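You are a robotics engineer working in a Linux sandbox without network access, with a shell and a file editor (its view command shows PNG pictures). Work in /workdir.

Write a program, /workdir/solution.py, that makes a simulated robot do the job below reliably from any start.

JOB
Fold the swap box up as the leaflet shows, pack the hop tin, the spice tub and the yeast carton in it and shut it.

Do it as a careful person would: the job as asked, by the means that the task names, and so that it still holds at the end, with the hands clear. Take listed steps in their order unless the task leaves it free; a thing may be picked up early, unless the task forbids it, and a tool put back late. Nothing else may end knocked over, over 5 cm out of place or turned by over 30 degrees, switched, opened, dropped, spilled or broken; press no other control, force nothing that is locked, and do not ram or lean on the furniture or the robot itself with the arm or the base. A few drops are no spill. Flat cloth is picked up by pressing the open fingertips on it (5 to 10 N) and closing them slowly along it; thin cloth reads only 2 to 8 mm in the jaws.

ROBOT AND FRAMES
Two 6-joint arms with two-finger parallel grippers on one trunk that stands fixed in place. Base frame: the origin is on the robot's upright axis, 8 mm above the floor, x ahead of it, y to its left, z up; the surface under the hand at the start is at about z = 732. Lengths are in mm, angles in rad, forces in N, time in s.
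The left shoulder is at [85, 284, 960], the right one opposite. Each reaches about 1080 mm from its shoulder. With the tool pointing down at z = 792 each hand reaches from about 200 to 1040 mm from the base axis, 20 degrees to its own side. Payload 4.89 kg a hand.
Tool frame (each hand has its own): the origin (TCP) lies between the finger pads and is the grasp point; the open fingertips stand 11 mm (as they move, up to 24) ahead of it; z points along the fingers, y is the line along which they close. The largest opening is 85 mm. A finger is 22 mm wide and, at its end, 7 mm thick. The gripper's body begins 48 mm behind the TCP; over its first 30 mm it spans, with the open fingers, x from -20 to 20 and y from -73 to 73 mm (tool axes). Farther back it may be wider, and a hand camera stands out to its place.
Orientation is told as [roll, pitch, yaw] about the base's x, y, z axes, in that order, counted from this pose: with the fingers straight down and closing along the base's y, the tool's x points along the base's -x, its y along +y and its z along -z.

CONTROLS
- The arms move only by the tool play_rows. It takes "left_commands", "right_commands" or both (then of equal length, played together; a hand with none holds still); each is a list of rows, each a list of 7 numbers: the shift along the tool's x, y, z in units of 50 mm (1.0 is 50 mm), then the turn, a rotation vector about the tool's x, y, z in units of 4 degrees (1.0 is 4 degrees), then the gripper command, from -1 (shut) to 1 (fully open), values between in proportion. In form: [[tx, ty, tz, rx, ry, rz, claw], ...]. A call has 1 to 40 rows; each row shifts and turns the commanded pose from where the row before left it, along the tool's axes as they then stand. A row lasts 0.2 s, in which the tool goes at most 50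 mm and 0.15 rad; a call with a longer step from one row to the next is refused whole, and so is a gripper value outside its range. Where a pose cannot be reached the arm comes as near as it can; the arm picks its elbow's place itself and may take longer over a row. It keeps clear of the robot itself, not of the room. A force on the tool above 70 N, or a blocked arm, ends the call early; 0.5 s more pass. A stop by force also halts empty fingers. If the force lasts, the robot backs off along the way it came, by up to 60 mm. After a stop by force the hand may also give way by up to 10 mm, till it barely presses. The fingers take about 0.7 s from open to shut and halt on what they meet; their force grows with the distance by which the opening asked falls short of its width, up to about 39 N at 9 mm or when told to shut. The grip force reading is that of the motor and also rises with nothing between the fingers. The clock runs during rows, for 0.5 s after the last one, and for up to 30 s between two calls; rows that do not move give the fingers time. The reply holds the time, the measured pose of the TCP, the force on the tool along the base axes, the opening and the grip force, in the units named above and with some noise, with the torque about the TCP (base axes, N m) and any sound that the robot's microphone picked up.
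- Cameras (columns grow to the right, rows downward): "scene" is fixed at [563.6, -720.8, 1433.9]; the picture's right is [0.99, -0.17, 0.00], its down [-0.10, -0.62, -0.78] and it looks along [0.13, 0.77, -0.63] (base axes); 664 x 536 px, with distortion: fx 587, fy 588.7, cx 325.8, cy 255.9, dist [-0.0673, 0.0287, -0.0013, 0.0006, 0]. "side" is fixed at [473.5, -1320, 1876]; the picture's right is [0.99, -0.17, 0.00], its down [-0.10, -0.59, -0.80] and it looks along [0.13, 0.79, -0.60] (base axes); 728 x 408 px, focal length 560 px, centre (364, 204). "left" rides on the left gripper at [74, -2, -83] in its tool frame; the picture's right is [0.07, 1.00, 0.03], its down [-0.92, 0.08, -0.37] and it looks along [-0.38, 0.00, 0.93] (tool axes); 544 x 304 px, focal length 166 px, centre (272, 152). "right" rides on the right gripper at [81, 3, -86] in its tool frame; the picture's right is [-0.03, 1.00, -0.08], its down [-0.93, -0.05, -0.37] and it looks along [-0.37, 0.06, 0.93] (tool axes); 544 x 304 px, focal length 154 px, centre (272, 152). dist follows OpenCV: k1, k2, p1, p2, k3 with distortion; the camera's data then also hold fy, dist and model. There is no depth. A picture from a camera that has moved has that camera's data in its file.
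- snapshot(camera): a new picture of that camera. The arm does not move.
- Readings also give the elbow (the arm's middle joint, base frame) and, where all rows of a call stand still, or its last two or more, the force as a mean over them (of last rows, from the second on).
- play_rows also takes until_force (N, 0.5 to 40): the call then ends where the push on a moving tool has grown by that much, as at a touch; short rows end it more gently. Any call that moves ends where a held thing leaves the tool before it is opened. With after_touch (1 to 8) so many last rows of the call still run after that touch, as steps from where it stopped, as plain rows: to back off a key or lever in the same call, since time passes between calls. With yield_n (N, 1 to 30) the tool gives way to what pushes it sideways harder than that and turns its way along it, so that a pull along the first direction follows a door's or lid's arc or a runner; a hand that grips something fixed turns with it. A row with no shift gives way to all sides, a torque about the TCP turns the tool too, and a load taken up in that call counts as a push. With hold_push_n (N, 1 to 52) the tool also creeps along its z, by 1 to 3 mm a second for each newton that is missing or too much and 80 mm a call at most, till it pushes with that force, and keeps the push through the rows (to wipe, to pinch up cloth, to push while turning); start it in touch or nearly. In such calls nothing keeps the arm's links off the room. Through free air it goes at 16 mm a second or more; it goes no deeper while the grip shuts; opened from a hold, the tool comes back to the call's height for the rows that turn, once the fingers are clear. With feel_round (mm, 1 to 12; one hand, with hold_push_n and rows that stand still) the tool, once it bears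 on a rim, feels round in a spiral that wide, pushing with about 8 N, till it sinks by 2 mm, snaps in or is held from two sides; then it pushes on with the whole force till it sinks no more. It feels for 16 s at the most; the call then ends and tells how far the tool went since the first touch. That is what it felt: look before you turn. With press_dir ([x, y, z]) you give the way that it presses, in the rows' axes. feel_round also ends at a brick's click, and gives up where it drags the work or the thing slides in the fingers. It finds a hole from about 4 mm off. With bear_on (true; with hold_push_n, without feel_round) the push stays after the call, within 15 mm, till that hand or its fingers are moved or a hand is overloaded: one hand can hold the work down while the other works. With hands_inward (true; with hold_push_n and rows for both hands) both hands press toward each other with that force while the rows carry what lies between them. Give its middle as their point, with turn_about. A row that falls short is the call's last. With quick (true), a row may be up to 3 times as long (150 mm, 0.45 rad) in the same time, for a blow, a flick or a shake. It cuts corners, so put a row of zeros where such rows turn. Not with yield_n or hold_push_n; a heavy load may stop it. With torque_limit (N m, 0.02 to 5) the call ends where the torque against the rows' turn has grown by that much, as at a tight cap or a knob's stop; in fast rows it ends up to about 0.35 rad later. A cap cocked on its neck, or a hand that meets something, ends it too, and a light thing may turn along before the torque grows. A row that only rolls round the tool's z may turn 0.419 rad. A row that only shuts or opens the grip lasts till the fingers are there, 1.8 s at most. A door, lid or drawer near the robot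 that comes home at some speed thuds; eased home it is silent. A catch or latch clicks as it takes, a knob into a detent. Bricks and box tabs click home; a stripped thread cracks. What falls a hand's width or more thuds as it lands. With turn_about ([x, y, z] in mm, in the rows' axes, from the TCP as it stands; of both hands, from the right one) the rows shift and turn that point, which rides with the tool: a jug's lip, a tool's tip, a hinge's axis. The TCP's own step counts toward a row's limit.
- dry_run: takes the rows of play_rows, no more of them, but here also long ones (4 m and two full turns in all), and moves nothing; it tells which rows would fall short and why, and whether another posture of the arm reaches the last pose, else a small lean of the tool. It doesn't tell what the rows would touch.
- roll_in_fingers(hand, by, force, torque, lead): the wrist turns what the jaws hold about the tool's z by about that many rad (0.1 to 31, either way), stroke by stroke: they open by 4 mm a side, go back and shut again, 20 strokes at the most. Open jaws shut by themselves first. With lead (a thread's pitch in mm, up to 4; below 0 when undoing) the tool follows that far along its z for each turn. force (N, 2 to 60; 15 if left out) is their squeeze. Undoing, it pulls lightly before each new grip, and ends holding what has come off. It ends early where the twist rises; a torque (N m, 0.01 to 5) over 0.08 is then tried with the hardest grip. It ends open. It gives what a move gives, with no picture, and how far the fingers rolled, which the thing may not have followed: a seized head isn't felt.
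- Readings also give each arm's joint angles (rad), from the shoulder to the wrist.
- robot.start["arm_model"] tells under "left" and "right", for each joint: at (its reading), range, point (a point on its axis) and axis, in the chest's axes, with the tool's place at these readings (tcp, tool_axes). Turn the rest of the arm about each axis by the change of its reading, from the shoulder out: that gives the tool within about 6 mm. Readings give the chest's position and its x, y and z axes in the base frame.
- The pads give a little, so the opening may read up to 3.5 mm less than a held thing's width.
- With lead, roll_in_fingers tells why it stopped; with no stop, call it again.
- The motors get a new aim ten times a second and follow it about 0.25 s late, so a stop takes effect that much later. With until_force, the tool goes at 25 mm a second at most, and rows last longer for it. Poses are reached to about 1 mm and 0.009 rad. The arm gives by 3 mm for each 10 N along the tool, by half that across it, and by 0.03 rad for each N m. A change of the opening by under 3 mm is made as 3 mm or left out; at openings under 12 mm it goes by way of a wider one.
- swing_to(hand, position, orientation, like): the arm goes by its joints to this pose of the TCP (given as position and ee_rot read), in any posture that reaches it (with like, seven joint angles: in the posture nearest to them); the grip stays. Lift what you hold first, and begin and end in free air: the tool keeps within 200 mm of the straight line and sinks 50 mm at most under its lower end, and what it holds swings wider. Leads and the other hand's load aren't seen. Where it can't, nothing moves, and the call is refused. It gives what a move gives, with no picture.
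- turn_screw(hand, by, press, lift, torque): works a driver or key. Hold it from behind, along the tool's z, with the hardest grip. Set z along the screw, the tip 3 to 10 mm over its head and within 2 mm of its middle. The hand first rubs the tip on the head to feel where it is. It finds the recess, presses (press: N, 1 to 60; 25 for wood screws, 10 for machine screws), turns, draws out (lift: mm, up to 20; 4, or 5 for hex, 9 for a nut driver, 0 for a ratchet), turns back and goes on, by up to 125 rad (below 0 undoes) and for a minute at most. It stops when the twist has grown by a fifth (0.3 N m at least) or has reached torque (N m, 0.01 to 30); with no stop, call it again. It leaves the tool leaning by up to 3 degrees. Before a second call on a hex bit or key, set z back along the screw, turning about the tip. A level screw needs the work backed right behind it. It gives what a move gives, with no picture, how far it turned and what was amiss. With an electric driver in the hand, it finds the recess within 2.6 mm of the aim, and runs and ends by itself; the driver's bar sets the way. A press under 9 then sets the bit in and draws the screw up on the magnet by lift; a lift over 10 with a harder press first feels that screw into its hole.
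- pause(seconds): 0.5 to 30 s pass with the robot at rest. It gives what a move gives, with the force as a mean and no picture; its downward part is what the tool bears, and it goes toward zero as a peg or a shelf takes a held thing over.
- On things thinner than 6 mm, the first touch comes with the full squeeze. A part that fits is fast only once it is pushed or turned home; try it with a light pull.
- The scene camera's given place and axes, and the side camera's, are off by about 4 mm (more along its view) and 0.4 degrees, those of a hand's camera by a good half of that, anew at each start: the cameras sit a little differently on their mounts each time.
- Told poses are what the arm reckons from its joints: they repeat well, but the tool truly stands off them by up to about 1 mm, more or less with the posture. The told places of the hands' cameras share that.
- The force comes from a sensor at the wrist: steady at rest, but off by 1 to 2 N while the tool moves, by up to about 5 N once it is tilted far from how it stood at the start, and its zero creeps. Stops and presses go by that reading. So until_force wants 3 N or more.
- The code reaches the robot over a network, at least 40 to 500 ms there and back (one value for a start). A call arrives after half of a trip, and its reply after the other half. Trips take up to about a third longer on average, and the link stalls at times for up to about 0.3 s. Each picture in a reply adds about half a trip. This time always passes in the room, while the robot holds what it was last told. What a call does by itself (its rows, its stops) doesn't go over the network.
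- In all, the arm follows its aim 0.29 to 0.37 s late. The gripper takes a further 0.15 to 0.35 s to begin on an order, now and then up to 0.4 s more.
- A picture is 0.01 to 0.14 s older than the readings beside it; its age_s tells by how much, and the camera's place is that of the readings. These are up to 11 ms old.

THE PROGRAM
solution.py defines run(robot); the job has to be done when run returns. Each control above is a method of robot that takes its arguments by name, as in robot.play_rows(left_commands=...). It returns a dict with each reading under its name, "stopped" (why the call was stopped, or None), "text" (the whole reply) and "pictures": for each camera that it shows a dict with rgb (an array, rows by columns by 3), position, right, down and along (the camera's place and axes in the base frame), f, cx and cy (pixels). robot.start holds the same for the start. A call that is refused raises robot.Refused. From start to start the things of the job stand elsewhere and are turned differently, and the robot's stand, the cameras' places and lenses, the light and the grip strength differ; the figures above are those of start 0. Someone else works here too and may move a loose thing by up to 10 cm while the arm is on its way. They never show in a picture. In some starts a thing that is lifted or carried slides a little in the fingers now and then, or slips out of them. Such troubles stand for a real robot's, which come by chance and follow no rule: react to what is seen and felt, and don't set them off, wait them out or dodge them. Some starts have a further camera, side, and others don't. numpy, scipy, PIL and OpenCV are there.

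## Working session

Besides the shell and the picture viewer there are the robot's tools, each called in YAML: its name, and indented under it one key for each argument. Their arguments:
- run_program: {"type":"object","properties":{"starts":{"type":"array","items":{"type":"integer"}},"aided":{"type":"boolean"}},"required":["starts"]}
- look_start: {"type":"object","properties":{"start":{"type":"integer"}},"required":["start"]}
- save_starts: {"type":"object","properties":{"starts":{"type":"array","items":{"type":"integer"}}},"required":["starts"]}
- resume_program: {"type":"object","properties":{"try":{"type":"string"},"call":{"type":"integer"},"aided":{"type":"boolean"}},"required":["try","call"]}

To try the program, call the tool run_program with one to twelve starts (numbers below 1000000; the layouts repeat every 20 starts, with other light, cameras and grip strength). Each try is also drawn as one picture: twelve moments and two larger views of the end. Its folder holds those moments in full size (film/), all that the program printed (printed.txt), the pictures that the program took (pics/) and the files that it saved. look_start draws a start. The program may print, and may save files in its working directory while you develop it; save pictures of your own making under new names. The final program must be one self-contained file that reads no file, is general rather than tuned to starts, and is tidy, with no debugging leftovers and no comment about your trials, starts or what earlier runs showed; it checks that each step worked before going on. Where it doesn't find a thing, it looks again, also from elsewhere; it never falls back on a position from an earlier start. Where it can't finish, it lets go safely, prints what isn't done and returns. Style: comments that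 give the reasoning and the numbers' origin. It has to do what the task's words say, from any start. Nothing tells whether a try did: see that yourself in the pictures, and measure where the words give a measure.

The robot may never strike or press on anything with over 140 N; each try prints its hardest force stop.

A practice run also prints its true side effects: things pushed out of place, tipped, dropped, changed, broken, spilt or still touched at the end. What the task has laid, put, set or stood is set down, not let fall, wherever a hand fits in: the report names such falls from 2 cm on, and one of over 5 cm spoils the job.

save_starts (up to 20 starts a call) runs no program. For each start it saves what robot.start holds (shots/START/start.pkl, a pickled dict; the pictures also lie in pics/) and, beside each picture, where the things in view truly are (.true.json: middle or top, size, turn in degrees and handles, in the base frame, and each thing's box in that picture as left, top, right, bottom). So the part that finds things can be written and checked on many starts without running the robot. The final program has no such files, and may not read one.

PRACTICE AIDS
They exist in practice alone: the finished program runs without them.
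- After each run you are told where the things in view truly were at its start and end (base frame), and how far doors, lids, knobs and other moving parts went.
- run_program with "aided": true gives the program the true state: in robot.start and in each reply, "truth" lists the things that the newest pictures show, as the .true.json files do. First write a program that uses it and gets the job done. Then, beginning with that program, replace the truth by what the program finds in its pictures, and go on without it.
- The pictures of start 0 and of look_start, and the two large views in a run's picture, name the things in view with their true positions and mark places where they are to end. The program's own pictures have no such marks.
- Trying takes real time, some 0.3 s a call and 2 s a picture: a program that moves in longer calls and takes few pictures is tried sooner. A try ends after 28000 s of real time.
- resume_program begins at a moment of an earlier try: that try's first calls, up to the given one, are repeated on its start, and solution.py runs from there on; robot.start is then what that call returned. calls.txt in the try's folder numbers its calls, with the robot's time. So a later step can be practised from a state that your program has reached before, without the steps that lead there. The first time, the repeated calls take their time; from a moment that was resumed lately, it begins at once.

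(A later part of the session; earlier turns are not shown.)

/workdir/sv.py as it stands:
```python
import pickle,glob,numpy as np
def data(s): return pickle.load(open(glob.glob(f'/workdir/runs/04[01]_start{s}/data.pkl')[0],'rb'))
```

```bash
cd /workdir && cat new/g_pack.py
```

```text
# ---------------------------------------------------------------- making room and packing

GRIP_HEIGHT = 10.0  # fingertips above what the item stands on: they take its upper half
LOOK_HEIGHT = 62.0  # just above the box's walls
# The round ones stand side by side and the carton behind them, all clear of where wings and flap come down.
# The jaws close along the box: at y = -11 a knuckle just clears the front wall, and for the carton one
# finger goes between the round ones and the other between the back ears.
PLACES = {"hop tin": (-40, -11, 0), "spice tub": (40, -11, 0), "yeast carton": (0, 45, 0)}


def hand_spheres(w):
    """The hand as spheres (toward the camera, along the jaws, above the fingertips, radius)."""
    jaws = [(0, side * y, z, r) for side in (1, -1)
            for y, z, r in ((w / 2 + 3, 8, 12), (w / 2 + 5, 28, 12), (w / 2 + 18, 55, 20), (52, 82, 22))]
    return np.array(jaws + [(0, 0, z, 42) for z in (120, 160, 200)] + [(-40, 0, 118, 22), (80, 0, 116, 28)], float)


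class Job(Folding):
    """Clearing the place to fold in, and handling the items."""

    def best_grip(self, name):
        """The hand and the tool axes that leave hand and forearm the most room; the carton is taken across its width."""
        item = self.table.items[name]
        others = [item_outline(np.r_[o.xy, 2 * item_radius(n, o)], self.table.z) for n, o in self.table.items.items() if n != name]
        things = np.concatenate([self.box.rims()[0], *others])
        spheres = hand_spheres(item.width + 22)

        def merit(h, yaw, tilt):
            way = self.over(item.xy, GRIP_HEIGHT, pointing_down(yaw, tilt), item.width)
            centres = vec(*item.xy, self.table.z + GRIP_HEIGHT) + spheres[:, :3] * (1, 1, -1) @ way.R.T
            gaps = np.minimum(np.linalg.norm(centres[:, None] - things, axis=-1).min(1), lookup(self.table.tall, centres[:, :2]) - 10)
            room = min((gaps - spheres[:, 3]).min(), 20) + min(self.table.arm_room(h, way.p, way.R), 10)
            arm = posture(h, way.p + UP * LOOK_HEIGHT, way.R)
            strain = max(arm.stretch - 795, 0) + max(200 - arm.stretch, 0) + max(abs(yaw - arm.bearing) - 160, 0)
            return room - 10 * strain - 0.02 * (abs(yaw) + arm.stretch) - 0.3 * tilt  # the wrist rolls 175 either way

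        yaws = range(-150, 151, 15) if item.yaw is None else (wrap(item.yaw), wrap(item.yaw + 180))
        h, yaw, tilt = max(product(HANDS, yaws, (0, 13, 25)), key=lambda grip: merit(*grip))
        return h, pointing_down(yaw, tilt)

    def spot(self, h, name, within):
        """The item as this hand's camera sees it within some distance of its last place, or None."""
        view, last = self.views([h])[0], self.table.items[name]
        region = (np.linalg.norm(GRID - last.xy, axis=-1) < within) & (self.table.tall > 5)
        backdrop = view.backdrop()
        seen = self.table.sightings(view, backdrop, name, region)
        if not seen:  # glare can hide the colour, but not the shape
            seen = [fit_item(view, backdrop, name, last.xy, self.table.z)]
        item, share = max(seen, key=lambda s: s[1])
        return item if share > 0.5 else None

    def search(self, h, name):
        """Look for a lost item from high up, from several places."""
        last = self.table.items[name].xy
        for shift, within in (((0, 0), 160), ((-60, 120), 250), ((60, -120), 400), ((-150, 0), 1500)):
            reach = last + shift - SHOULDER[h]
            distance = np.linalg.norm(reach)
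            self.travel(h, SHOULDER[h] + reach * np.clip(distance, 330, 800) / distance, ALOFT, DOWN, 85)
            item = self.spot(h, name, within)
            if item:
                return item
        raise Setback(f"can't find the {name}")

    def hover(self, name):
        """Get a hand close over the item. It may be moved meanwhile, so two looks in a row have to find it there."""
        still = 0
        for _ in range(10):
            item = self.table.items[name]
            if not still:
                h, R = self.best_grip(name)
                self.park(HANDS[h == "left"])
                self.travel(h, item.xy, LOOK_HEIGHT, R, 85)
                self.rig.tare(h)
            self.rig.wait(0.8)
            seen = self.spot(h, name, 130)
            same = seen and np.linalg.norm(seen.xy - item.xy) < (2 if still else 8)
            still = still + 1 if same else 0
            self.table.items[name] = seen or self.search(h, name)
            if still == 2:
                return h, R if seen.yaw is None else yawed(wrap(seen.yaw - yaw_of(R), 180)) @ R
        raise Setback(f"the {name} does not keep still")

    def holding(self, h, force=2.5):
        return self.rig.opening(h) > max(self.rig.aim[h].w + 0.7, 5) and self.rig.last[h + "_grip_force"] > force

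    def pick(self, name, h, R):
        """Take up the item that the hand hovers over."""
        item = self.table.items[name]
        at = partial(self.over, item.xy, R=R)
        wide = min(item.width + 22, 85)
        self.go(h, *[at(LOOK_HEIGHT, w=wide, step=10)] * 3)
        if self.rig.play({h: [at(GRIP_HEIGHT + 2, w=wide, step=5)]}, until_force=6):
            raise Setback(f"the hand was stopped on its way down to the {name}")
        # The jaws close in steps and stop at the first firm hold, which spares the carton.
        for w in np.arange(item.width + 1, item.width - 13, -3.2):
            self.go(h, *[at(GRIP_HEIGHT, w=w, step=5)] * 3)
            if self.holding(h, 7):
                return
        raise Setback(f"the {name} is not in the fingers")

    def set_down(self, name, h, route, yaw, floor):
        """Carry the item low along the route and lower it till it stands on what lies `floor` above the table."""
        item, (_, R, w, _) = self.table.items[name], self.rig.aim[h]
        height = floor + GRIP_HEIGHT + ITEM_HEIGHT + 10
        R = yawed(yaw - yaw_of(R)) @ R
        try:
            for xy in route:
                self.travel(h, xy, height, R, w, 25)
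                if not self.holding(h):
                    raise Setback(f"the {name} slipped out of the fingers")
        finally:
            self.table.items[name] = item._replace(xy=self.rig.tip(h)[:2], yaw=item.yaw and yaw_of(self.rig.aim[h].R))
        width = self.rig.opening(h)
        self.rig.play({h: [self.over(route[-1], floor + GRIP_HEIGHT - 5, R, w, 4)]}, until_force=4)
        self.go(h, *[self.rig.aim[h]._replace(w=width + 8)] * 3)
        self.let_go(h, height=80)

    def set_aside(self, name, taken):
        """Move an item to the nearest free place that is off the points taken and in easy reach."""
        h, R = self.hover(name)
        self.pick(name, h, R)
        places = GRID[::3, ::3].reshape(-1, 2)
        places = places[lookup(self.table.edge, places) > 60]
        room = [np.linalg.norm(places[:, None] - taken[::3], axis=-1).min(1) - 95, lookup(self.table.tall, places) - 115]
        room += [np.linalg.norm(places - o.xy, axis=1) - 110 for n, o in self.table.items.items() if n != name]
        tcp = level(places, self.table.z + 25)
        room += [3 * self.table.arm_room(h, tcp, R) - 45, 220 - abs(posture(h, tcp, R).stretch - 500)]
        cost = 20 * np.maximum(-np.min(room, 0), 0) + np.linalg.norm(places - self.table.items[name].xy, axis=1)
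        self.set_down(name, h, [places[cost.argmin()]], yaw_of(R), 0)

    def pins(self, box, z, step=30.0):
        """Waypoints for a fingertip near each end of the flat blank."""
        return {h: [box.at((40, y, z), step=step)] for h, y in zip(self.box.hands, (-60, 250))}

    def over_blank(self):
        """Both hands low over the flat blank, once it is seen to lie where it was."""
        for _ in range(4):
            for h, (way,) in self.pins(self.box, 0).items():
                self.travel(h, way.p[:2], 110, way.R, 0)
            views = self.views()
            guesses = self.box, find_blank(views, self.box.centre[2])[0]
            box, agreeing = max((fit_box(views, guess) for guess in guesses), key=lambda fit: fit[1])
            moved = np.linalg.norm(box.centre - self.box.centre)
            if agreeing >= 150:
                self.box = box
                if moved < 10:
                    return
        raise Setback("can't find the blank")

    def touch_blank(self):
        """Press on the blank with both hands. Their height then gives the table's better than the cameras do."""
        self.both(self.pins(self.box, 18))
        for h in HANDS:
            self.rig.tare(h)
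        for h in HANDS:
            if not self.rig.play({h: self.pins(self.box, -15, 4)[h]}, until_force=5):
                raise Setback("the blank was not felt")
        self.both({h: [self.shifted(h, (0, 0, -6), 3)] for h in HANDS})
        z = np.mean([self.rig.tip(h)[2] for h in HANDS]) - HALF_CARD
        self.box, self.table.z = Box((*self.box.centre[:2], z), self.box.yaw), z - HALF_CARD

    def slide_blank(self, goal):
        """Rubber on card grips better than card on table; still, the blank lags by about a sixth of the way."""
        for _ in range(7):
            if apart(self.box, goal) < 10:
                return
            self.touch_blank()
            goal = Box((*goal.centre[:2], self.box.centre[2]), goal.yaw)
            shares = np.linspace(0, 1, int(apart(self.box, goal) / 10) + 2)
            slide = [self.pins(between(self.box, goal, t), HALF_CARD - 6) for t in shares]
            self.both({h: [pins[h][0] for pins in slide] for h in HANDS})
            self.box = goal
            self.over_blank()
        raise Setback("the blank does not follow the fingers")

    def make_room(self):
        """Slide the blank to where both hands can work round it, once no item is in its way."""
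        self.over_blank()
        self.touch_blank()
        self.let_go(*HANDS, height=20)
        for _ in range(len(ITEMS) + 2):
            goal, in_the_way, taken = choose_place(self.table, self.box)
            if not in_the_way:
                break
            self.set_aside(in_the_way[0], taken)
            self.over_blank()
        self.slide_blank(goal)
        # Seen with the wrists at three rolls, the blank's place and the cameras' errors can be told apart.
        views = [v for roll in (-90, 0, 90) for v in self.look_down(roll)]
        box, agreeing = fit_box(views, self.box, calibrate=True)
        if agreeing < 600:
            raise Setback("the blank is not where it was")
        self.box = box

    def route(self, start, goal):
        """Low round the raised lid rather than high over it, if there is table under that way."""
        def over_lid(end):
            x, y, _ = self.box.from_base(level(np.linspace(start, end, 30), 0)).T
            return ((abs(x) < 115) & (y > 100) & (y < 310)).any()

        corners = spots(self.box, [(165, min(self.box.from_base(level(start, 0))[1], 350)), (165, 20)])
        if over_lid(goal) and not over_lid(corners[0]) and lookup(self.table.edge, corners).min() > 20:
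            return [*corners, goal]
        return [goal]

    def pack(self, name):
        place = self.box.to_base(PLACES[name])
        h, R = self.hover(name)
        start = self.table.items[name].xy
        if np.linalg.norm(start - place[:2]) < 8:  # one that slipped at the last moment already stands there
            return
        self.pick(name, h, R)
        self.set_down(name, h, self.route(start, place[:2]), yaw_of(self.box.tool()), 2 * HALF_CARD)
        if not self.views([h])[0].stands_out(place + UP * ITEM_HEIGHT):
            raise Setback(f"the {name} is not where it was set down")

    def shut(self):
        self.inspect({"back wall": 36, "lid": 4})
        self.lid()

    def steps(self):
        return [("find the box and the items", self.survey),
                ("make room round the blank", self.make_room),
                *[(f"fold up the {which} side", partial(self.side, which)) for which in ("near", "far")],
                *[(f"fold in the {end} ears", partial(self.ears, end)) for end in ("front", "back")],
                ("fold up the front wall", self.front_wall),
                ("roll the inner wall over", self.inner_wall),
                *[(f"fold up the {which} wing", partial(self.wing, which)) for which in ("near", "far")],
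                ("fold up the flap", self.flap),
                ("fold up the back wall", self.back_wall),
                *[(f"pack the {name}", partial(self.pack, name)) for name in ITEMS],
                ("shut the lid", self.shut)]

    def back_off(self):
        """Lower what a hand still holds till it stands, open the jaws on it, and lift both hands clear."""
        if self.box:
            for h in filter(self.holding, HANDS):
                self.rig.play({h: [self.shifted(h, (0, 0, -self.tip(h)[2]), 5)]}, until_force=4)
                self.rig.play({h: [self.rig.aim[h]._replace(w=self.rig.opening(h) + 10)] * 3}, snaps=2)
            self.rig.play({h: self.lifted(h, self.box.centre[2] + 150) for h in HANDS}, snaps=2)


def run(robot):
    job = Job(robot)
    steps = job.steps()
    for i, (text, step) in enumerate(steps):
        for _ in range(4):
            try:
                step()
                break
            except (Setback, robot.Refused) as why:
                print(f"{text}: {why}")
                job.back_off()
        else:
            print("Not done:", ", ".join(text for text, _ in steps[i:]))
            return
    job.back_off()
    print("The box is folded, packed and shut.")
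```

```bash
cd /workdir && cat new/d_table.py new/y_dev.py; cat mk.sh sm.sh rs.py
```

```text
ITEMS = ("hop tin", "spice tub", "yeast carton")
ITEM_HEIGHT = 22.0  # all three, give or take a tenth
BOTTLE = 235.0  # height of the tallest things to expect on the table

# An item on the table: middle, direction of its long side (degrees; None for a round one), width.
Item = namedtuple("Item", "xy yaw width")


def item_radius(name, item):
    """Of the circle round an item; the carton is 1.6 times as long as it is wide."""
    return item.width / 2 * (np.hypot(1, 1.6) if name == "yeast carton" else 1)


def disc(radius):
    n = int(radius / CELL)
    shape = np.float32(np.hypot(*np.mgrid[-n:n + 1, -n:n + 1]) * CELL <= radius)
    return shape / shape.sum()


def covered(box):
    """The cells of the top view that lie under the box."""
    mask = np.zeros(GRID.shape[:2], np.uint8)
    cells = (box.rims()[0][:, :2] - GRID[0, 0])[:, ::-1] / CELL
    for name in PANELS:
        cv2.fillConvexPoly(mask, cv2.convexHull(np.int32(cells[RIM_OWNER == name] * 8)), 1, shift=3)
    return mask > 0


def clearance(mask):
    """For each cell the distance to the mask in mm, below zero inside it."""
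    return (ndimage.distance_transform_edt(~mask) - ndimage.distance_transform_edt(mask)) * CELL


def lookup(field, xy):
    cell = np.clip(np.rint((xy - GRID[0, 0]) / CELL).astype(int), 0, np.array(field.shape) - 1)
    return field[cell[..., 0], cell[..., 1]]


def item_outline(x, z):
    """Corner points of a round item (x, y, width) or of the carton (x, y, width, length, yaw)."""
    if len(x) == 3:
        foot = cs(np.arange(0, 360, 10)).T * x[2] / 2
    else:
        foot = np.array([cs(x[4]) * x[3] * i + cs(x[4] + 90) * x[2] * j for i in (-0.5, 0.5) for j in (-0.5, 0.5)])
    return np.concatenate([level(x[:2] + foot, z + h) for h in (0, ITEM_HEIGHT)])


def fit_item(view, bare, name, xy, z):
    """Fit the item's shape to the patch that hides the table at xy. Returns it and the share of the rim that fits."""
    middle, rays = view.project(vec(*xy, z + ITEM_HEIGHT / 2)), cs(np.arange(0, 360, 5)).T
    steps = np.arange(0, 120, 0.5)
    free = view.read(bare, middle + rays[:, None] * steps[:, None], 0) > 0.5
    rim = (middle + rays * (steps[free.argmax(1)] - 2)[:, None])[free.any(1)]  # blur widens the patch by 2 pixels
    if len(rim) < 20 or free[:, :4].any():
        return None, 0.0
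    size = vec(42.5, 67) if name == "yeast carton" else vec(50)

    def misses(x):
        hull = cv2.convexHull(np.float32(np.nan_to_num(view.project(item_outline(x, z)))))
        return np.array([cv2.pointPolygonTest(hull, (float(u), float(v)), True) for u, v in rim])

    starts = [np.r_[xy, size, yaw] for yaw in (200, 245, 290, 335)] if len(size) == 2 else [np.r_[xy, size]]
    best = None
    for start in starts:
        fit = optimize.least_squares(lambda d: np.r_[misses(start + d - 10), (d - 10)[2:2 + len(size)] / 3],
                                     np.full(len(start), 10.0), loss="cauchy", f_scale=1.5, diff_step=0.01, max_nfev=30)
        if best is None or fit.cost < best[0]:
            best = fit.cost, start + fit.x - 10
    x = best[1]
    if (abs(x[2:2 + len(size)] / size - 1) > 0.22).any():
        return None, 0.0
    return Item(x[:2], x[4] if len(x) > 3 else None, x[2]), (abs(misses(x)) < 1.5).sum() / len(rays)


class Table:
    """The top view of the table, put together from views from above."""

    def __init__(self, views, box):
        self.z = box.centre[2] - HALF_CARD
        bare = [v.bare() for v in views]

        def seen_through(height):
            return np.any([v.read(m, v.project(level(GRID, self.z + height)), 0) > 0.5 for v, m in zip(views, bare)], 0)

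        blank = clearance(covered(box)) < 20
        labels, _ = ndimage.label(ndimage.binary_opening(seen_through(0), iterations=2) | blank)
        free = (labels == lookup(labels, box.centre[:2])) & ~blank
        top = np.zeros(free.shape, np.uint8)
        cv2.fillConvexPoly(top, cv2.convexHull(np.int32(np.argwhere(free)[:, ::-1])), 1)
        self.edge = clearance(top == 0)
        # Something stands where no line of sight to bare table passes close above the top.
        solid = (self.edge > 15) & ~seen_through(12) & ~blank
        self.items = {}
        for name in ITEMS:
            seen = [s for v, mask in zip(views, bare) for s in self.sightings(v, mask, name)]
            groups = [[(other, weight) for other, weight in seen if np.linalg.norm(other.xy - item.xy) < 15] for item, _ in seen]
            if groups:
                self.items[name] = max(max(groups, key=lambda g: sum(w for _, w in g)), key=lambda s: s[1])[0]
                solid &= np.linalg.norm(GRID - self.items[name].xy, axis=-1) > 58
        self.tall = clearance(ndimage.binary_opening(solid, np.ones((3, 3))))

    def arm_room(self, h, tcp, R):
        """The forearm's distance from what stands on the table, all of it taken to be as tall as a bottle."""
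        forearm = posture(h, tcp, R).forearm
        aside, above = lookup(self.tall, forearm[..., :2]), forearm[..., 2] - self.z - BOTTLE
        return np.where(above > 0, np.hypot(aside.clip(0), above), aside).min(-1) - FOREARM

    def sightings(self, view, bare, name, region=True):
        """What has the item's colour and shape within a region of the top view, each with how well it fits."""
        seen = []
        colour = view.read(view.shows(name), view.project(level(GRID, self.z + 16)), 0) * (region & (self.edge > 15))
        hidden = view.read(bare, view.project(level(GRID, self.z + ITEM_HEIGHT / 2)), 0) < 0.5
        score = cv2.filter2D(colour, -1, disc(30)) * (clearance(~hidden) > 14)
        for _ in range(10):
            if score.max() > 0.03:
                xy = GRID[np.unravel_index(score.argmax(), score.shape)]
                seen.append(fit_item(view, bare, name, xy, self.z))
                score *= np.linalg.norm(GRID - xy, axis=-1) > 65
        return [(item, share) for item, share in seen if share > 0.5]


def spread_over(x0, x1, y0, y1):
    """Points at most 25 mm apart all over a rectangle."""
    return np.array([(x, y) for x in np.linspace(x0, x1, int((x1 - x0) / 25) + 2)
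                     for y in np.linspace(y0, y1, int((y1 - y0) / 25) + 2)])


# The room that folding takes, in the box's frame. Fingertips come down on the table up to 30 mm outside
# the edges that they lift; higher up the hand is 40 mm wider, and leaning wrists stand out at both ends.
BLANK_RIM = np.concatenate([points[::8, :2] for points, _ in RIMS.values()])
LOW_ROOM = np.concatenate([spread_over(-170, 170, -150, 275), spread_over(-85, 85, -225, 365)])
HIGH_ROOM = np.concatenate([spread_over(-180, 180, -150, 290), spread_over(-100, 100, -380, 490)])
# The outermost poses of the front and of the rear hand: fingertips and lean.
OUTERMOST = ([((160, 17, 0), 0), ((-160, 17, 0), 0), ((0, -210, 0), 0), ((0, -185, 20), -30), ((0, -160, 62), -45),
              ((0, -15, 0), -38), ((0, 222, 0), -38)],
             [((140, 120, 18), 0), ((-140, 120, 18), 0), ((143, 245, 0), 0), ((0, 350, 0), 0), ((0, 345, 10), 32),
              ((0, 15, 0), 38), ((0, 55, 0), 38)])
MIDDLE = vec(0, 70, 0)  # of the blank


def between(a, b, t):
    """The blank a share t of the way from a to b, turning about its middle."""
    yaw = a.yaw + t * wrap(b.yaw - a.yaw)
    return Box(a.to_base(MIDDLE) * (1 - t) + b.to_base(MIDDLE) * t - yawed(yaw) @ MIDDLE, yaw)


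def spots(box, points):
    return box.to_base(level(points, 0))[:, :2]


def apart(a, b):
    """How far the rim of the blank lies apart between two places, at the most."""
    return np.linalg.norm(spots(a, BLANK_RIM) - spots(b, BLANK_RIM), axis=1).max()


def choose_place(table, box):
    """Where the blank is best folded, the items in its way, and the points that sliding and folding it take."""
    centres = GRID[60:150:2, 120:260:2].reshape(-1, 2)  # 400 to 850 mm ahead, 350 mm to either side
    across = 0 if box.mirrored else 180
    radii = {name: item_radius(name, item) for name, item in table.items.items()}

    def costs(centres, yaw):
        def at(points):
            return centres[:, None] + spots(Box((0, 0, 0), yaw), np.array(points, float))

        def short(have, want):
            return np.maximum(want - have.min(1), 0)

        # Wrists that roll a quarter turn either way allow 30 degrees from lying straight across.
        askew = abs(wrap(yaw - across))
        cost = 0.1 * askew ** 2 + 10 * max(askew - 24, 0) ** 2
        cost = cost + short(lookup(table.tall, at(HIGH_ROOM)), 25) ** 2
        cost += short(lookup(table.edge, at([(86, -191), (86, 333)])), 35) ** 2
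        cost += 0.1 * short(lookup(table.edge, at([(170, -138), (170, 280)])), 25) ** 2
        for h, poses in zip(box.hands, OUTERMOST):
            for way in (Box((0, 0, 0), yaw).at(*pose) for pose in poses):
                tcp = level(centres, table.z) + way.p
                stretch = posture(h, tcp, way.R).stretch
                cost += 0.1 * (stretch - stretch.clip(260, 740)) ** 2 + 3 * np.maximum(stretch - 780, 0) ** 2
                cost += 0.5 * np.maximum(15 - table.arm_room(h, tcp, way.R), 0) ** 2
        for name, item in table.items.items():
            gap = np.linalg.norm(at(LOW_ROOM) - item.xy, axis=-1) - radii[name]
            cost += np.minimum(0.2 * short(gap, 50) ** 2, 400)
        return cost

    options = [(costs(box.centre[None, :2], box.yaw)[0] - 60, box)]  # not worth sliding it for less
    for yaw in across + np.arange(-30, 31, 3):
        cost = costs(centres, yaw) + 0.2 * np.linalg.norm(centres - box.centre[:2], axis=1)
        options += [(cost[i], Box((*centres[i], box.centre[2]), yaw)) for i in np.argsort(cost)[:40]]

    def sweep(goal):
        return np.concatenate([spots(between(box, goal, t), BLANK_RIM) for t in np.linspace(0, 1, 13)])

    def in_the_way(goal):
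        def gap(points, name):
            return np.linalg.norm(points - table.items[name].xy, axis=1).min() - radii[name]

        return [name for name in table.items if gap(spots(goal, LOW_ROOM), name) < 10
                or gap(sweep(goal), name) < min(10, gap(spots(box, BLANK_RIM), name) - 2)]

    def total(option):
        cost, goal = option
        scrape = min(10, lookup(table.tall, spots(box, BLANK_RIM)).min()) - lookup(table.tall, sweep(goal)).min()
        return cost + 300 * len(in_the_way(goal)) + 200 * max(scrape, 0)

    goal = min(options, key=total)[1]
    return goal, in_the_way(goal), np.concatenate([sweep(goal), spots(goal, LOW_ROOM)])


# ======================================================== DEV ONLY
import builtins, sys, pickle, traceback, time
np.set_printoptions(precision=1, suppress=True, linewidth=200)
def print(*a):
    with open('log.txt', 'a') as f: builtins.print(*a, file=f)
TRUTH = {}; SHOWN = {}; JOB = []; SHOTS = []
class Spy:
    def __init__(s, robot): s.r = robot; s.start = robot.start; s.Refused = robot.Refused; s.n = 0; s.note(robot.start)
    def note(s, rep):
        tr = rep.get('truth') or []
        if isinstance(tr, dict): tr = tr.get('things', [])
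        for t in tr: TRUTH[t['name']] = t
    def __getattr__(s, name):
        def f(**kw):
            rep = getattr(s.r, name)(**kw); s.note(rep); s.n += 1
            if name == 'snapshot':
                SHOTS.append(dict(n=s.n, cam=kw['camera'], pic=rep['pictures'][kw['camera']], truth=dict(TRUTH), where=where(), state=state()))
            if name in ('play_rows', 'pause'):
                for l in rep['text'].split('\n'):
                    if l and not l.startswith(('left_', 'right_', 'chest', 'time')) and 'mean' not in l and 'joints allow' not in l and 'as much as was asked' not in l and 'so far' not in l: print('   >>', l[:150])
                JOB[0].rig.last = rep
                log([k[:-9] for k in kw if k.endswith('_commands')] or s.hands); s.hands = [k[:-9] for k in kw if k.endswith('_commands')] or s.hands
            return rep
        return f
Spy.hands = []
def where():
    f = sys._getframe(); out = []
    while f:
        if f.f_code.co_filename == where.__code__.co_filename and f.f_code.co_name not in ('where', 'log', 'f', 'play', 'both', 'go', 'run', 'wait', 'views', 'wrapped', '<listcomp>', 'dev_inspect'): out.append(f.f_code.co_name)
        f = f.f_back
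    return '/'.join(out[::-1])
def state():
    j = JOB[0]
    return dict(box=j.box and (j.box.centre.tolist(), float(j.box.yaw), {k: float(v) for k, v in j.box.angles.items()}),
                cams={h: [None if x is None else np.asarray(x, float).tolist() for x in (c.error, c.table, c.card)] for h, c in j.cameras.items()},
                items=j.table and {n: (np.asarray(i.xy).tolist(), None if i.yaw is None else float(i.yaw), float(i.width)) for n, i in j.table.items.items()})
def true_angles():
    j = JOB[0]; b = TRUTH.get('swap box'); out = {}
    near = 'left' if j.box.mirrored else 'right'
    for n, t in TRUTH.items():
        if 'now' in t and n.startswith('swap'):
            w = n[9:].replace('lid ', '').split()
            if w[0] in ('left', 'right'): w[0] = 'near' if w[0] == near else 'far'
            out[' '.join(w)] = t['now']
    return out
def box_err():
    j = JOB[0]; b = TRUTH.get('swap box')
    return np.r_[j.box.from_base(vec(*b['centre'])), wrap(b['yaw'] - j.box.yaw)] if b else np.zeros(4)
short_ = lambda n: ''.join(w[0] for w in n.split()) + ('g' if 'wing' in n else '')
def log(hands):
    j = JOB[0]; out = []
    if j.box:
        for h in hands:
            w = j.rig.opening(h)
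            out += ['FK'[j.box.hands.index(h)], j.tip(h), j.force(h)] + (['w%.1f/%.0f' % (w, j.rig.last[h + '_grip_force'])] if w > 1 else [])
        for n, a in sorted(true_angles().items()):
            if abs(a - SHOWN.get(n, 0)) >= 1.5: SHOWN[n] = a; out.append('%s=%.0f' % (short_(n), a))
        e = box_err()
        if np.abs(e[:3]).max() > 1.9 or abs(e[3]) > 0.9: out.append('BOX %s' % e)
    print('#%d %.0fs' % (j.rig.robot.n, j.rig.last['time_s']), where(), *out)
_inspect, _fit = Job.inspect, fit_box
def fit_box(*a, **k):
    r = _fit(*a, **k); SHOWN['agree'] = r[1]; return r
def dev_inspect(self, names, **k):
    try: return _inspect(self, names, **k)
    finally:
        T = true_angles()
        print('  SEEN', SHOWN.get('agree'), box_err(), *['%s %.0f/%.0f' % (short_(n), a, T.get(n, -1)) for n, a in self.box.angles.items() if n in names or (T and abs(a - T.get(n, a)) > 4)])
Job.inspect = dev_inspect
_steps, _init, _run = Job.steps, Job.__init__, run
def init(self, robot): JOB.append(self); _init(self, robot)
FIRST, LAST, STATES = 0, 99, None
def steps(self):
    def wrap_(i, text, step):
        def wrapped():
            print('== %d %s #%d t=%.0f' % (i, text, self.rig.robot.n, self.rig.last['time_s']))
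            with open('states.txt', 'a') as f: f.write(repr((i, self.rig.robot.n, state())) + '\n')
            if self.table: pickle.dump((self.table.z, self.table.edge > 0, self.table.tall < 0), open('table.pkl', 'wb'))
            try: step()
            except Setback as e: print('!! SETBACK', e); raise
        return text, wrapped
    if STATES:
        STATE, TABLE = STATES[min(STATES, key=lambda t: abs(t - self.rig.last['time_s']))]
        import zlib, base64
        self.box = Box(*STATE['box'])
        for h, c in self.cameras.items(): c.error, c.table, c.card = map(np.array, STATE['cams'][h]); c.error = np.r_[c.error, 0][:7]
        self.table = Table.__new__(Table); z, top, tall = pickle.loads(zlib.decompress(base64.b64decode(TABLE)))
        self.table.z, self.table.edge, self.table.tall = z, clearance(~top), clearance(tall)
        self.table.items = {n: Item(vec(*i[0]), *i[1:]) for n, i in STATE['items'].items()}
    return [wrap_(i, *s) for i, s in enumerate(_steps(self))][FIRST:LAST]
Job.steps, Job.__init__ = steps, init
def run(robot):
    t0 = time.time()
    try: _run(Spy(robot))
    except Exception: print('!! CRASH', traceback.format_exc())
    j = JOB[0]
    if TRUTH and j.box:
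        j.rig.robot.snapshot(camera='scene'); b = TRUTH['swap box']; B = Box(b['centre'], b['yaw'])
        print('END t=%.0f real=%.0f' % (j.rig.last['time_s'], time.time() - t0), *['%s=%.0f' % (short_(n), a) for n, a in sorted(true_angles().items())],
              *['%s %s t%s' % (n[:3], B.from_base(vec(*TRUTH[n]['centre'])).round(), TRUTH[n]['tilt']) for n in ITEMS if n in TRUTH])
    else: print('END t=%.0f real=%.0f' % (j.rig.last['time_s'], time.time() - t0))
    pickle.dump(SHOTS, open('shots.pkl', 'wb'))
#!/bin/bash
# usage: mk.sh ['python settings']  (dev build);  mk.sh final
if [ "$1" = final ]; then cat new/[a-x]_*.py > solution.py; else cat new/[a-y]_*.py > solution.py; echo "$1" >> solution.py; fi; python3 -m py_compile solution.py
#!/bin/bash
# summary of logs: sm.sh RUN [pattern]
for d in /workdir/runs/$1*; do echo "--- $(basename $d)"; grep -hE "${2:-SEEN|!!|END|>>|Error}" $d/log.txt | cut -c1-${3:-230} | uniq | tail -${4:-8}; done
# usage: rs.py STEP LAST RUN... -> dev build that resumes at that step; prints the call numbers
import sys,glob,zlib,base64,subprocess,re,numpy as np
k=int(sys.argv[1]); S={}
for r in sys.argv[3:]:
    d=glob.glob('/workdir/runs/%s*'%r)[0]
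    i,n,st=[x for x in map(eval,open(d+'/states.txt')) if x[0]==k][0]
    t=float(re.search(r'== %d .* t=(\d+)'%k,open(d+'/log.txt').read())[1])
    S[t]=st,base64.b64encode(zlib.compress(open(d+'/table.pkl','rb').read(),9)).decode()
    print(d,'call',n,'t',t)
subprocess.run(['./mk.sh','FIRST=%d; LAST=%s; STATES=%r'%(k,sys.argv[2],S)])
```

```bash
cd /workdir && awk '/== 10 /,0' runs/050_start104/log.txt | grep -vE 'hover|pick|set_down|park' | cut -c1-200 | head -70; echo; awk '/== 15 /,0' runs/050_start105/log.txt | cut -c1-200 | head -40
```

```text
== 10 fold up the flap #184 t=466
#185 470s flap/hold_lid F [  1.9 170.3 109.7] [-1.3  0.6  0. ] K [ -0.1 344.9 130.8] [-0.2 -0.9  0.1]
#186 472s flap/hold_lid/hold F [  2.  222.1  11.6] [-0.7  0.1  1. ]
#187 474s flap/hold_lid/hold F [  0.7 221.8   3.7] [ 9.7 -3.1 21.9]
#188 475s flap/hold_lid/hold/press F [  0.7 221.8   3.7] [ 4.7 -7.5 46. ]
#189 476s flap/hold_lid/hold/press F [  0.7 221.8   3.7] [ 3.6 -9.1 50.4]
#190 477s flap/hold_lid/hold/press F [  0.7 221.9   3.7] [-0.6 -8.  49.1]
#191 480s flap/lift_edge/press_on_edge K [  0.6 350.8   4.8] [ 0.2 -0.6  0.1]
#192 484s flap/lift_edge K [ -0.7 333.3  28. ] [ 3.  18.8 10.5] f=40
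#193 486s flap/lift_edge K [ -0.1 350.4   2.4] [0.2 0.5 0.7] f=16
#194 491s flap K [ -0.4 348.2  29. ] [ 0.2 -0.   0.1] f=39
#195 496s flap/inspect/look_down F [  -1.9 -109.9  130.8] [ 0.2 -0.  -1.4] K [ -0.  249.9 129.9] [0.1 0.3 0.4]
  SEEN 288 [-1.1 -3.4  0.7  0.1] fw 84/90 f 46/39
== 11 fold up the back wall #197 t=496
#198 500s back_wall/hold F [ 0.8 -0.4 11.2] [-0.2 -0.5  0.7] BOX [-1.1 -3.4  0.7  0.1]
#199 502s back_wall/hold F [ 0.4 -0.2  1.6] [ 6.5 -3.2 18. ] BOX [-1.1 -3.4  0.7  0.1]
#200 503s back_wall/hold/press F [ 0.4 -0.2  1.5] [ 5.  -1.6 34.1] BOX [-1.1 -3.4  0.7  0.1]
#201 504s back_wall/hold/press F [ 0.3 -0.1  1.5] [ 0.5  1.4 32.2] BOX [-1.1 -3.4  0.7  0.1]
#202 513s back_wall K [  0.8 165.3 197.2] [0.2 1.1 0.8] bw=45 fbe=86 f=47 BOX [-1.1 -3.4  0.7  0.1]
#203 517s back_wall K [  1.1  56.6 205.7] [1.1 0.5 0.6] bw=65 fbe=88 nbe=88 BOX [-1.1 -3.4  0.7  0.1]
#204 521s back_wall K [  1.   56.5 205.7] [0.7 0.4 0.4] BOX [-1.1 -3.4  0.7  0.1]
#205 525s back_wall K [ -0.1 325.8 125. ] [ 0.3 -0.2 -0.4] bw=28 fbe=84 f=40 nbe=86 BOX [-1.1 -3.4  0.7  0.1]
#206 531s back_wall/inspect/look_down F [  -0.5 -109.   227.8] [ 0.2  0.2 -0.6] K [  0.6 249.5 226.6] [-0.3 -0.4 -0.7] l=17 BOX [-1.1 -3.4  0.7  0.1]
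  SEEN 354 [-0.6 -3.9  0.7  0.3] fw 85/90 f 48/40 bw 31/28
== 12 pack the hop tin #208 t=531
== 13 pack the spice tub #230 t=574
== 14 pack the yeast carton #249 t=609
== 15 shut the lid #274 t=654
#275 659s shut/inspect/look_down F [   1.3 -109.4  233.2] [-0.2  0.6 -0.2] K [  0.5 250.  233. ] [ 0.7  0.4 -0.5] BOX [-0.6 -3.9  0.7  0.3]
  SEEN 370 [-0.4 -3.9  0.7  0.4] fw 85/90 nwg 100/95 fwg 100/95 f 51/40 bw 34/28 l 11/17
#278 663s shut/lid F [ -1.6 -71.7  69.9] [-0.4  0.1 -0.1] BOX [-0.4 -3.9  0.7  0.4]
#279 664s shut/lid F [ -0.9 -70.3  60.5] [-0.4  3.1 16. ] BOX [-0.4 -3.9  0.7  0.4]
#280 665s shut/lid/press F [ -1.1 -68.9  59.2] [ 2.2  4.8 23.1] BOX [-0.4 -3.9  0.7  0.4]
#281 666s shut/lid/press F [ -1.1 -67.8  57.8] [-2.5  4.  20.3] BOX [-0.4 -3.9  1.7  0.4]
#282 667s shut/lid/press F [ -1.1 -67.   56.8] [ 0.6  4.5 22. ] BOX [-0.4 -3.9  1.7  0.4]
#283 668s shut/lid/press F [ -1.3 -65.5  55.2] [-0.1  3.8 21.7] BOX [-0.4 -3.9  2.7  0.4]
#284 677s shut/lid K [ -0.1  37.6 108.9] [-0.6  0.8  0.3] bw=55 fbe=87 l=26 nbe=88 BOX [ -0.  -96.5   0.7   0.4]
#285 678s shut/lid K [  0.5  34.4 102.5] [-0.3  0.9  0.4] BOX [  -0.6 -101.5    0.7   -0.6]
#286 684s shut/lid K [-0.  55.2 66. ] [-0.8  1.3  0.1] w70.4/0 bw=49 l=24 BOX [  -2.7 -119.4    0.7    0.4]
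#287 688s shut/lid F [   0.2 -123.4   91.2] [ 0.6 -0.9  0.5] BOX [  -2.7 -119.4    0.7    0.4]
#288 689s shut/lid K [ 0.3 53.8 63.5] [-0.7  1.1  0.3] w70.4/0 bw=50 BOX [  -2.7 -119.4    0.7    0.4]
#289 693s shut/lid F [ -0.3 -80.1  59. ] [ 0.3 -0.5 -0.1] BOX [  -2.7 -119.4    0.7    0.4]
!! SETBACK the flap was not felt
shut the lid: the flap was not felt
#290 695s back_off F [  0.5 -79.6 150. ] [ 0.5 -0.1  0.3] K [  0.7  53.5 149.8] [-1.2  0.9 -0.4] w70.4/0 bw=55 l=26 BOX [  -2.8 -120.4    0.7    0.4]
== 15 shut the lid #290 t=695
#291 699s shut/inspect/look_down F [   0.3 -109.2  233. ] [-0.2  0.1  0.1] K [ -0.2 249.9 233.9] [-0.7 -0.4 -0.1] fbe=84 l=16 nbe=86 BOX [  -2.8 -120.4    0.7    0.4]
  SEEN 47 [  -2.8 -120.4    0.7    0.4] fw 85/90 nwg 100/95 fwg 100/95 f 51/39 bw 34/55 l 11/16
!! SETBACK the box is not where and as it should be
shut the lid: the box is not where and as it should be
#294 701s back_off F [   0.4 -109.2  233. ] [ 0.3 -0.1 -0.1] K [ -0.1 249.8 233.8] [0.4 0.1 0.1] BOX [  -2.8 -120.4    0.7    0.4]
== 15 shut the lid #294 t=701
#295 703s shut/inspect/look_down F [   0.4 -109.2  234.1] [ 1.  -0.3 -0.3] K [ -0.1 249.8 232.8] [0.2 0.1 0.4] BOX [  -2.8 -120.4    0.7    0.4]
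  SEEN 44 [  -2.8 -120.4    0.7    0.4] fw 85/90 nwg 100/95 fwg 100/95 f 51/39 bw 34/55 l 11/16
!! SETBACK the box is not where and as it should be
shut the lid: the box is not where and as it should be
#298 705s back_off F [   0.4 -109.2  234.1] [-0.3 -0.1  0.2] K [  0.  249.8 233. ] [-0.2 -0.2 -0.3] BOX [  -2.8 -120.4    0.7    0.4]
== 15 shut the lid #298 t=705
#299 707s shut/inspect/look_down F [   0.2 -110.8  233.1] [-1.1  0.5 -0.1] K [ -0.  249.7 234.1] [ 0.1 -0.2 -0.5] BOX [  -2.8 -120.4    0.7    0.4]
  SEEN 48 [  -2.8 -120.4    0.7    0.4] fw 85/90 nwg 100/95 fwg 100/95 f 51/39 bw 34/55 l 11/16
!! SETBACK the box is not where and as it should be
shut the lid: the box is not where and as it should be
#302 710s back_off F [   0.2 -110.7  233.1] [0.2 0.1 0.1] K [ -0.  249.7 234.1] [ 0.   0.3 -0.1] BOX [  -2.8 -120.4    0.7    0.4]
Not done: shut the lid
END t=710 real=1084 bw=55 fbe=84 ffe=90 fs=90 fwg=95 f=39 fw=90 iw=85 l=16 nbe=86 nfe=90 ns=90 nwg=95 wt=94 hop [-38.  -7.  13.] t0 spi [44. -4. 14.] t0 yea [ 3. 50. 12.] t0

== 15 shut the lid #268 t=602
#269 606s shut/inspect/look_down F [  -0.1 -109.8  229.4] [ 0.  -0.6  0.3] K [ -0.8 249.3 231. ] [-0.6  0.6  0. ]
  SEEN 378 [ 0.1 -0.3  0.1 -0.4] fw 84/90 f 49/40 bw 32/30 l 12/13
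#272 610s shut/lid F [  0.4 -70.8  69.8] [-1.4 -0.4 -3.1]
#273 611s shut/lid F [  0.2 -70.8  62.4] [ 6.1  3.1 19.2]
#274 612s shut/lid/press F [  0.1 -70.8  62.4] [ 1.8  2.5 24. ]
#275 621s shut/lid K [  0.4  38.5 109.4] [1.  2.6 1.9] bw=90 fbe=90 l=39
#276 621s shut/lid K [  1.3  35.7 102.5] [2.6 2.7 1. ] l=43 nbe=90
#277 627s shut/lid K [ 0.9 56.6 66. ] [1.9 2.7 1.6] w70.7/0 l=58
#278 631s shut/lid F [  -0.4 -124.    91.6] [1.2 0.8 2.8]
#279 632s shut/lid K [ 0.5 55.  63.5] [1.3 1.1 2. ] w71.2/1 l=62 BOX [ 0.6 -2.2  0.1 -0.4]
#280 636s shut/lid F [  0.6 -79.7  58.3] [ 0.2 -2.9  0.6] bw=88 f=100 BOX [ 0.6 -2.2  0.1 -0.4]
#281 639s shut/lid K [ 0.2 50.4 54.4] [1.9 3.  5.9] w72.8/4 f=96 l=84
   >> stopped in row 4 (left hand): the held thing left the tool; the commanded pose is now the measured one
#282 640s shut/lid F [  0.5 -93.2  60.6] [-0.   0.1 -0.2] f=92 l=86
#283 641s shut/lid K [ 0.1 49.2 52.1] [1.3 1.6 2.2] w70.7/1 F [   0.5 -105.9   61.7] [-0.1  0.5 -0.3]
#284 643s shut/lid K [-0.1 48.  48.7] [1.2 1.  2.6] w70.4/1 f=85 l=95 BOX [ 0.6 -2.2  0.1 -0.4]
#285 644s shut/lid K [-0.1 53.3 49.7] [ 0.3  0.3 -0.3] w70.0/0
#286 648s shut/lid/inspect/look_down F [   0.1 -109.8  129.9] [-0.4  0.2 -0.1] K [  0.1 110.8 130.3] [ 0.2  0.  -0.4]
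  SEEN 222 [ 0.7  1.5  0.1 -0.1] nbe 84/90 fbe 84/90 f 88/85 l 92/95
#289 650s back_off K [  0.9 113.6 149.7] [ 0.1  0.3 -0.1] F [  -0.1 -107.2  149.9] [ 0.4 -0.4 -0.3]
The box is folded, packed and shut.
END t=650 real=962 bw=88 fbe=90 ffe=90 fs=90 fwg=95 f=85 fw=90 iw=85 l=95 nbe=90 nfe=90 ns=90 nwg=95 wt=94 hop [-38.  -8.  14.] t0 spi [ 40. -10.  13.] t0 yea [ 0. 47. 12.] t0
```

```bash
cd /workdir && cat t/lib.py; for d in runs/050_*; do echo $d; grep -h SEEN $d/log.txt | tail -7 | cut -c1-150; done | head -100
```

```text
import sys,glob,time,pickle
sys.path.insert(0,'/workdir')
import numpy as np
np.set_printoptions(precision=1,suppress=True,linewidth=200)
for f in sorted(glob.glob('/workdir/new/[a-x]_*.py')): exec(compile(open(f).read(),f,'exec'))
import sv
from PIL import Image
def views_of(s):
    cams={h:Camera() for h in HANDS}; out=[]
    for e in sv.data(s):
        if e['cam'] in cams:
            v=View(cams[e['cam']],e['pic']); v.tag=e['tag']; v.hand=e['cam']; v.truth=e['truth']; v.last=e['last']; out.append(v)
    return out,cams
def err(box,T):
    b=T['swap box']; return np.r_[box.centre-b['centre'],(box.yaw-b['yaw']+180)%360-180]
def sheet(ims,cols,name='/workdir/tmp/a.png'):
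    ims=[np.uint8(np.clip(i,0,255)) for i in ims]; ims+=[ims[0]*0]*(-len(ims)%cols)
    Image.fromarray(np.vstack([np.hstack(ims[i:i+cols]) for i in range(0,len(ims),cols)])).save(name)
def cal(s):
    V,cams=views_of(s); c,y,cs_=pickle.load(open('/workdir/t/cal.pkl','rb'))[s]
    for h,(e,t,k) in cs_.items(): cams[h].error,cams[h].table,cams[h].card=e,t,k
    return V,Box(c,y)
def shots(run): return [e for e in pickle.load(open(glob.glob(f'/workdir/runs/{run}*/shots.pkl')[0],'rb')) if e['cam'] in HANDS]
def shot_view(e):
    c=Camera(); c.error,c.table,c.card=map(np.array,e['state']['cams'][e['cam']]); c.error=np.r_[c.error,0][:7]; return View(c,e['pic'])
def true_box(e):
    T=e['truth']; b=T['swap box']; B=Box(b['centre'],b['yaw']); near='left' if B.mirrored else 'right'; out={}
    for n,t in T.items():
        if 'now' in t and n.startswith('swap'):
            w=n[9:].replace('lid ','').split()
            if w[0] in ('left','right'): w[0]='near' if w[0]==near else 'far'
            out[' '.join(w)]=t['now']
    return B.folded(out)
def draw(v,box,k=1.5):
    im=cv2.resize(np.uint8(v.rgb.clip(0,255)),None,fx=k,fy=k,interpolation=cv2.INTER_CUBIC)
    if box:
        for p in (v.project(box.rims()[0][1::2])+.5)*k:
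            if np.isfinite(p).all() and 0<=p[0]<im.shape[1] and 0<=p[1]<im.shape[0]: im[int(p[1]),int(p[0])]=(255,0,0)
    return im
runs/050_start100
  SEEN 348 [ 0.3  0.9  0.9 -0.3] nfe 85/90 ffe 85/90 fw 88/90 wt 75/80 iw 104/100
  SEEN 345 [ 0.4  0.5  0.9 -0.2] nfe 85/90 ffe 85/90 nwg 96/95
  SEEN 325 [-0.   1.   0.9 -0.3] nfe 85/90 ffe 85/90 fwg 95/96
  SEEN 339 [-0.  -1.2  0.9 -0.4] fw 85/90 f 45/40
  SEEN 412 [ 0.1 -1.2  0.9 -0.1] fw 85/90 f 45/40 bw 34/33
  SEEN 420 [ 0.2 -1.1  0.9 -0.1] fw 85/90 f 46/40 bw 32/33 l 12/10
  SEEN 221 [-0.1  1.4  0.9 -0.2] nbe 85/90 fbe 84/90 f 88/85 l 92/95
runs/050_start101
  SEEN 337 [-0.7  0.8  1.1  0.2] nfe 85/90 ffe 85/90 fw 87/90 wt 75/80 iw 104/100
  SEEN 320 [-0.3  1.   1.1  0.3] nfe 85/90 ffe 85/90 nwg 97/96
  SEEN 306 [-1.   0.2  1.1  0.3] nfe 85/90 ffe 85/90 fwg 95/96
  SEEN 313 [-0.6 -2.   1.1  0.3] nfe 86/90 ffe 85/90 fw 85/90 f 47/40
  SEEN 372 [-1.2 -2.2  0.1  0.5] fw 84/90 f 48/40 bw 34/33
  SEEN 380 [-0.9 -2.   0.1  0.5] fw 85/90 f 51/40 bw 35/33 l 9/10
  SEEN 208 [ 0.3  1.9  0.1 -0.9] nbe 84/90 fbe 85/90 nwg 99/95 f 88/85 l 92/95
runs/050_start102
  SEEN 353 [-0.3  0.6  0.9  0.5] nfe 85/90 ffe 85/90 fw 87/90 wt 75/79 iw 104/100
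  SEEN 342 [-0.2  1.6  0.9  0.4] nfe 84/90 ffe 85/90 nwg 96/96
  SEEN 325 [-0.2  0.6  0.9  0.4] nfe 84/90 ffe 85/90 fwg 97/96
  SEEN 332 [ 0.  -0.8  0.9  0.4] fw 84/90 f 45/40
  SEEN 377 [ 0.3 -1.4  0.9  0.4] fw 85/90 f 47/40 bw 34/31
  SEEN 402 [ 0.3 -2.   0.9  0.4] fw 85/90 f 49/40 bw 34/31 l 10/12
  SEEN 219 [-0.4  0.9  0.9  0.7] nbe 84/90 f 88/85 l 92/95
runs/050_start104
  SEEN 294 [-0.2 -0.8  0.7  0.1] nfe 85/90 ffe 85/90 fwg 94/95
  SEEN 288 [-1.1 -3.4  0.7  0.1] fw 84/90 f 46/39
  SEEN 354 [-0.6 -3.9  0.7  0.3] fw 85/90 f 48/40 bw 31/28
  SEEN 370 [-0.4 -3.9  0.7  0.4] fw 85/90 nwg 100/95 fwg 100/95 f 51/40 bw 34/28 l 11/17
  SEEN 47 [  -2.8 -120.4    0.7    0.4] fw 85/90 nwg 100/95 fwg 100/95 f 51/39 bw 34/55 l 11/16
  SEEN 44 [  -2.8 -120.4    0.7    0.4] fw 85/90 nwg 100/95 fwg 100/95 f 51/39 bw 34/55 l 11/16
  SEEN 48 [  -2.8 -120.4    0.7    0.4] fw 85/90 nwg 100/95 fwg 100/95 f 51/39 bw 34/55 l 11/16
runs/050_start105
  SEEN 330 [0.1 1.3 1.1 0.5] nfe 85/90 ffe 85/90 fw 87/90 wt 75/79 iw 104/100
  SEEN 327 [0.6 1.8 1.1 0.5] nfe 85/90 ffe 85/90 nwg 95/96
  SEEN 308 [ 0.6  1.6  1.1 -0.4] nfe 85/90 ffe 85/90 fwg 96/95
  SEEN 310 [ 0.8 -0.   1.1 -0.3] fw 85/90 f 44/40
  SEEN 370 [ 0.1 -0.7  0.1 -0.4] nfe 86/90 fw 84/90 f 47/40 bw 33/30
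  SEEN 378 [ 0.1 -0.3  0.1 -0.4] fw 84/90 f 49/40 bw 32/30 l 12/13
  SEEN 222 [ 0.7  1.5  0.1 -0.1] nbe 84/90 fbe 84/90 f 88/85 l 92/95
runs/050_start106
  SEEN 354 [0.1 1.  0.5 0.2] nfe 85/90 fw 87/90 wt 75/80 iw 104/99
  SEEN 321 [0.8 0.8 0.5 0.3] nfe 85/90 nwg 96/96
  SEEN 297 [-0.3  0.9  0.5  0.3] nfe 85/90 fwg 94/95
  SEEN 304 [ 0.2 -0.6  0.5  0.3] fw 85/90 f 46/40
  SEEN 378 [ 1.4 -0.5  0.5  0.5] fw 85/90 nwg 101/96 fwg 99/95 f 48/40 bw 33/28 l 12/17
  SEEN 375 [ 0.2 -0.5  0.5  0.4] fw 85/90 nwg 102/96 fwg 100/95 f 50/40 bw 33/28 l 11/17
  SEEN 242 [0.1 1.9 0.5 0.4] nwg 102/95 fwg 100/94 f 88/85 l 92/95
runs/050_start107
  SEEN 357 [ 0.1  0.8  0.7 -0.3] nfe 84/90 ffe 84/90 fw 89/90 wt 75/79 iw 104/100
  SEEN 315 [ 1.4  1.1  0.7 -0.4] nfe 84/90 ffe 84/90 nwg 95/96
  SEEN 305 [ 0.4  0.8  0.7 -0.4] nfe 84/90 ffe 84/90 fwg 97/95
  SEEN 295 [ 0.8 -1.7  0.7 -0.4] nfe 85/90 f 45/40
  SEEN 387 [ 0.8 -1.9  0.7 -0.3] nfe 85/90 fw 85/90 f 47/40 bw 33/31
  SEEN 391 [ 0.7 -1.5  0.7 -0.3] nfe 85/90 f 50/40 bw 32/31 l 12/12
  SEEN 191 [ 0.9 -0.1  0.7 -0.1] nfe 85/90 nbe 84/90 fbe 84/90 f 88/85 l 92/95
runs/050_start108
  SEEN 371 [-0.4  0.5  0.7 -0. ] nfe 85/90 ffe 85/90 fw 88/90 wt 75/80 iw 104/100
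  SEEN 344 [0.1 1.5 0.7 0. ] nfe 85/90 ffe 85/90 nwg 96/96
  SEEN 319 [ 0.2  1.3  0.7 -0.1] nfe 85/90 ffe 85/90 fwg 95/96
  SEEN 328 [-0.  -0.5  0.7 -0.2] fw 85/90 f 45/40
  SEEN 407 [ 1.1 -2.3  0.7  0. ] nfe 85/90 fw 84/90 f 46/40 bw 34/30
  SEEN 400 [ 0.9 -1.2  0.7  0.1] ffe 85/90 fw 84/90 nwg 101/96 fwg 100/96 f 46/40 bw 34/30 l 10/14
  SEEN 226 [0.2 1.3 0.7 0.1] nbe 84/90 ffe 85/90 fbe 84/90 nwg 101/95 fwg 100/95 f 88/85 l 92/95
runs/050_start109
  SEEN 332 [ 0.3  0.1  1.7 -0.3] nfe 85/90 ffe 85/90 fw 87/90 wt 75/79 iw 104/100
  SEEN 319 [ 0.4  0.7  1.7 -0.1] nfe 85/90 ffe 85/90 nwg 96/95
  SEEN 309 [ 0.2 -0.5  1.7 -0.2] nfe 85/90 ffe 85/90 fwg 95/95
  SEEN 313 [ 0.6 -1.2  1.7 -0.3] fw 84/90 f 44/39
  SEEN 401 [ 1.1 -3.1  1.7 -0.2] fw 84/90 f 45/39 bw 36/34
  SEEN 417 [ 1.3 -2.6  1.7 -0.2] fw 85/90 f 48/39 bw 36/34 l 10/11
  SEEN 230 [ 0.2  1.   1.7 -0.3] nbe 84/90 fbe 85/90 f 88/85 l 92/95
runs/050_start117
  SEEN 359 [ 0.3  0.   0.9 -0.2] nfe 85/90 ffe 85/90 fw 86/90 wt 75/80 iw 104/100
  SEEN 333 [ 0.6  0.6  0.9 -0. ] nfe 85/90 ffe 85/90 nwg 97/96
  SEEN 309 [ 0.3  0.6  0.9 -0.1] nfe 85/90 ffe 85/90 fwg 94/94
  SEEN 313 [ 0.2 -0.7  0.9 -0.1] fw 84/90 f 45/39
  SEEN 410 [ 0.4 -1.7  0.9  0.1] fw 85/90 f 46/40 bw 33/33
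  SEEN 413 [ 0.6 -1.8  0.9  0.1] fw 85/90 f 49/40 bw 34/33 l 10/10
  SEEN 217 [ 0.5  1.6  0.9 -0.3] f 88/85 l 92/95
runs/050_start119
  SEEN 343 [ 0.1  0.3  0.4 -0.1] fw 86/90 wt 75/80 iw 104/100
  SEEN 308 [-0.3  0.2  0.4 -0.1] nwg 99/98
  SEEN 302 [-0.3  0.6  0.4 -0.2] fwg 95/95
  SEEN 293 [-0.2 -0.8  0.4 -0.2] fw 84/90 f 45/40
  SEEN 373 [ 0.3 -1.5  0.4  0. ] fw 85/90 nwg 102/98 f 47/40 bw 33/29 l 11/15
  SEEN 388 [ 0.3 -1.8  0.4 -0.1] fw 84/90 nwg 103/98 f 49/40 bw 34/29 l 10/15
  SEEN 216 [ 0.2  0.6  0.4 -0.6] nwg 103/97 f 88/85 l 92/95
```

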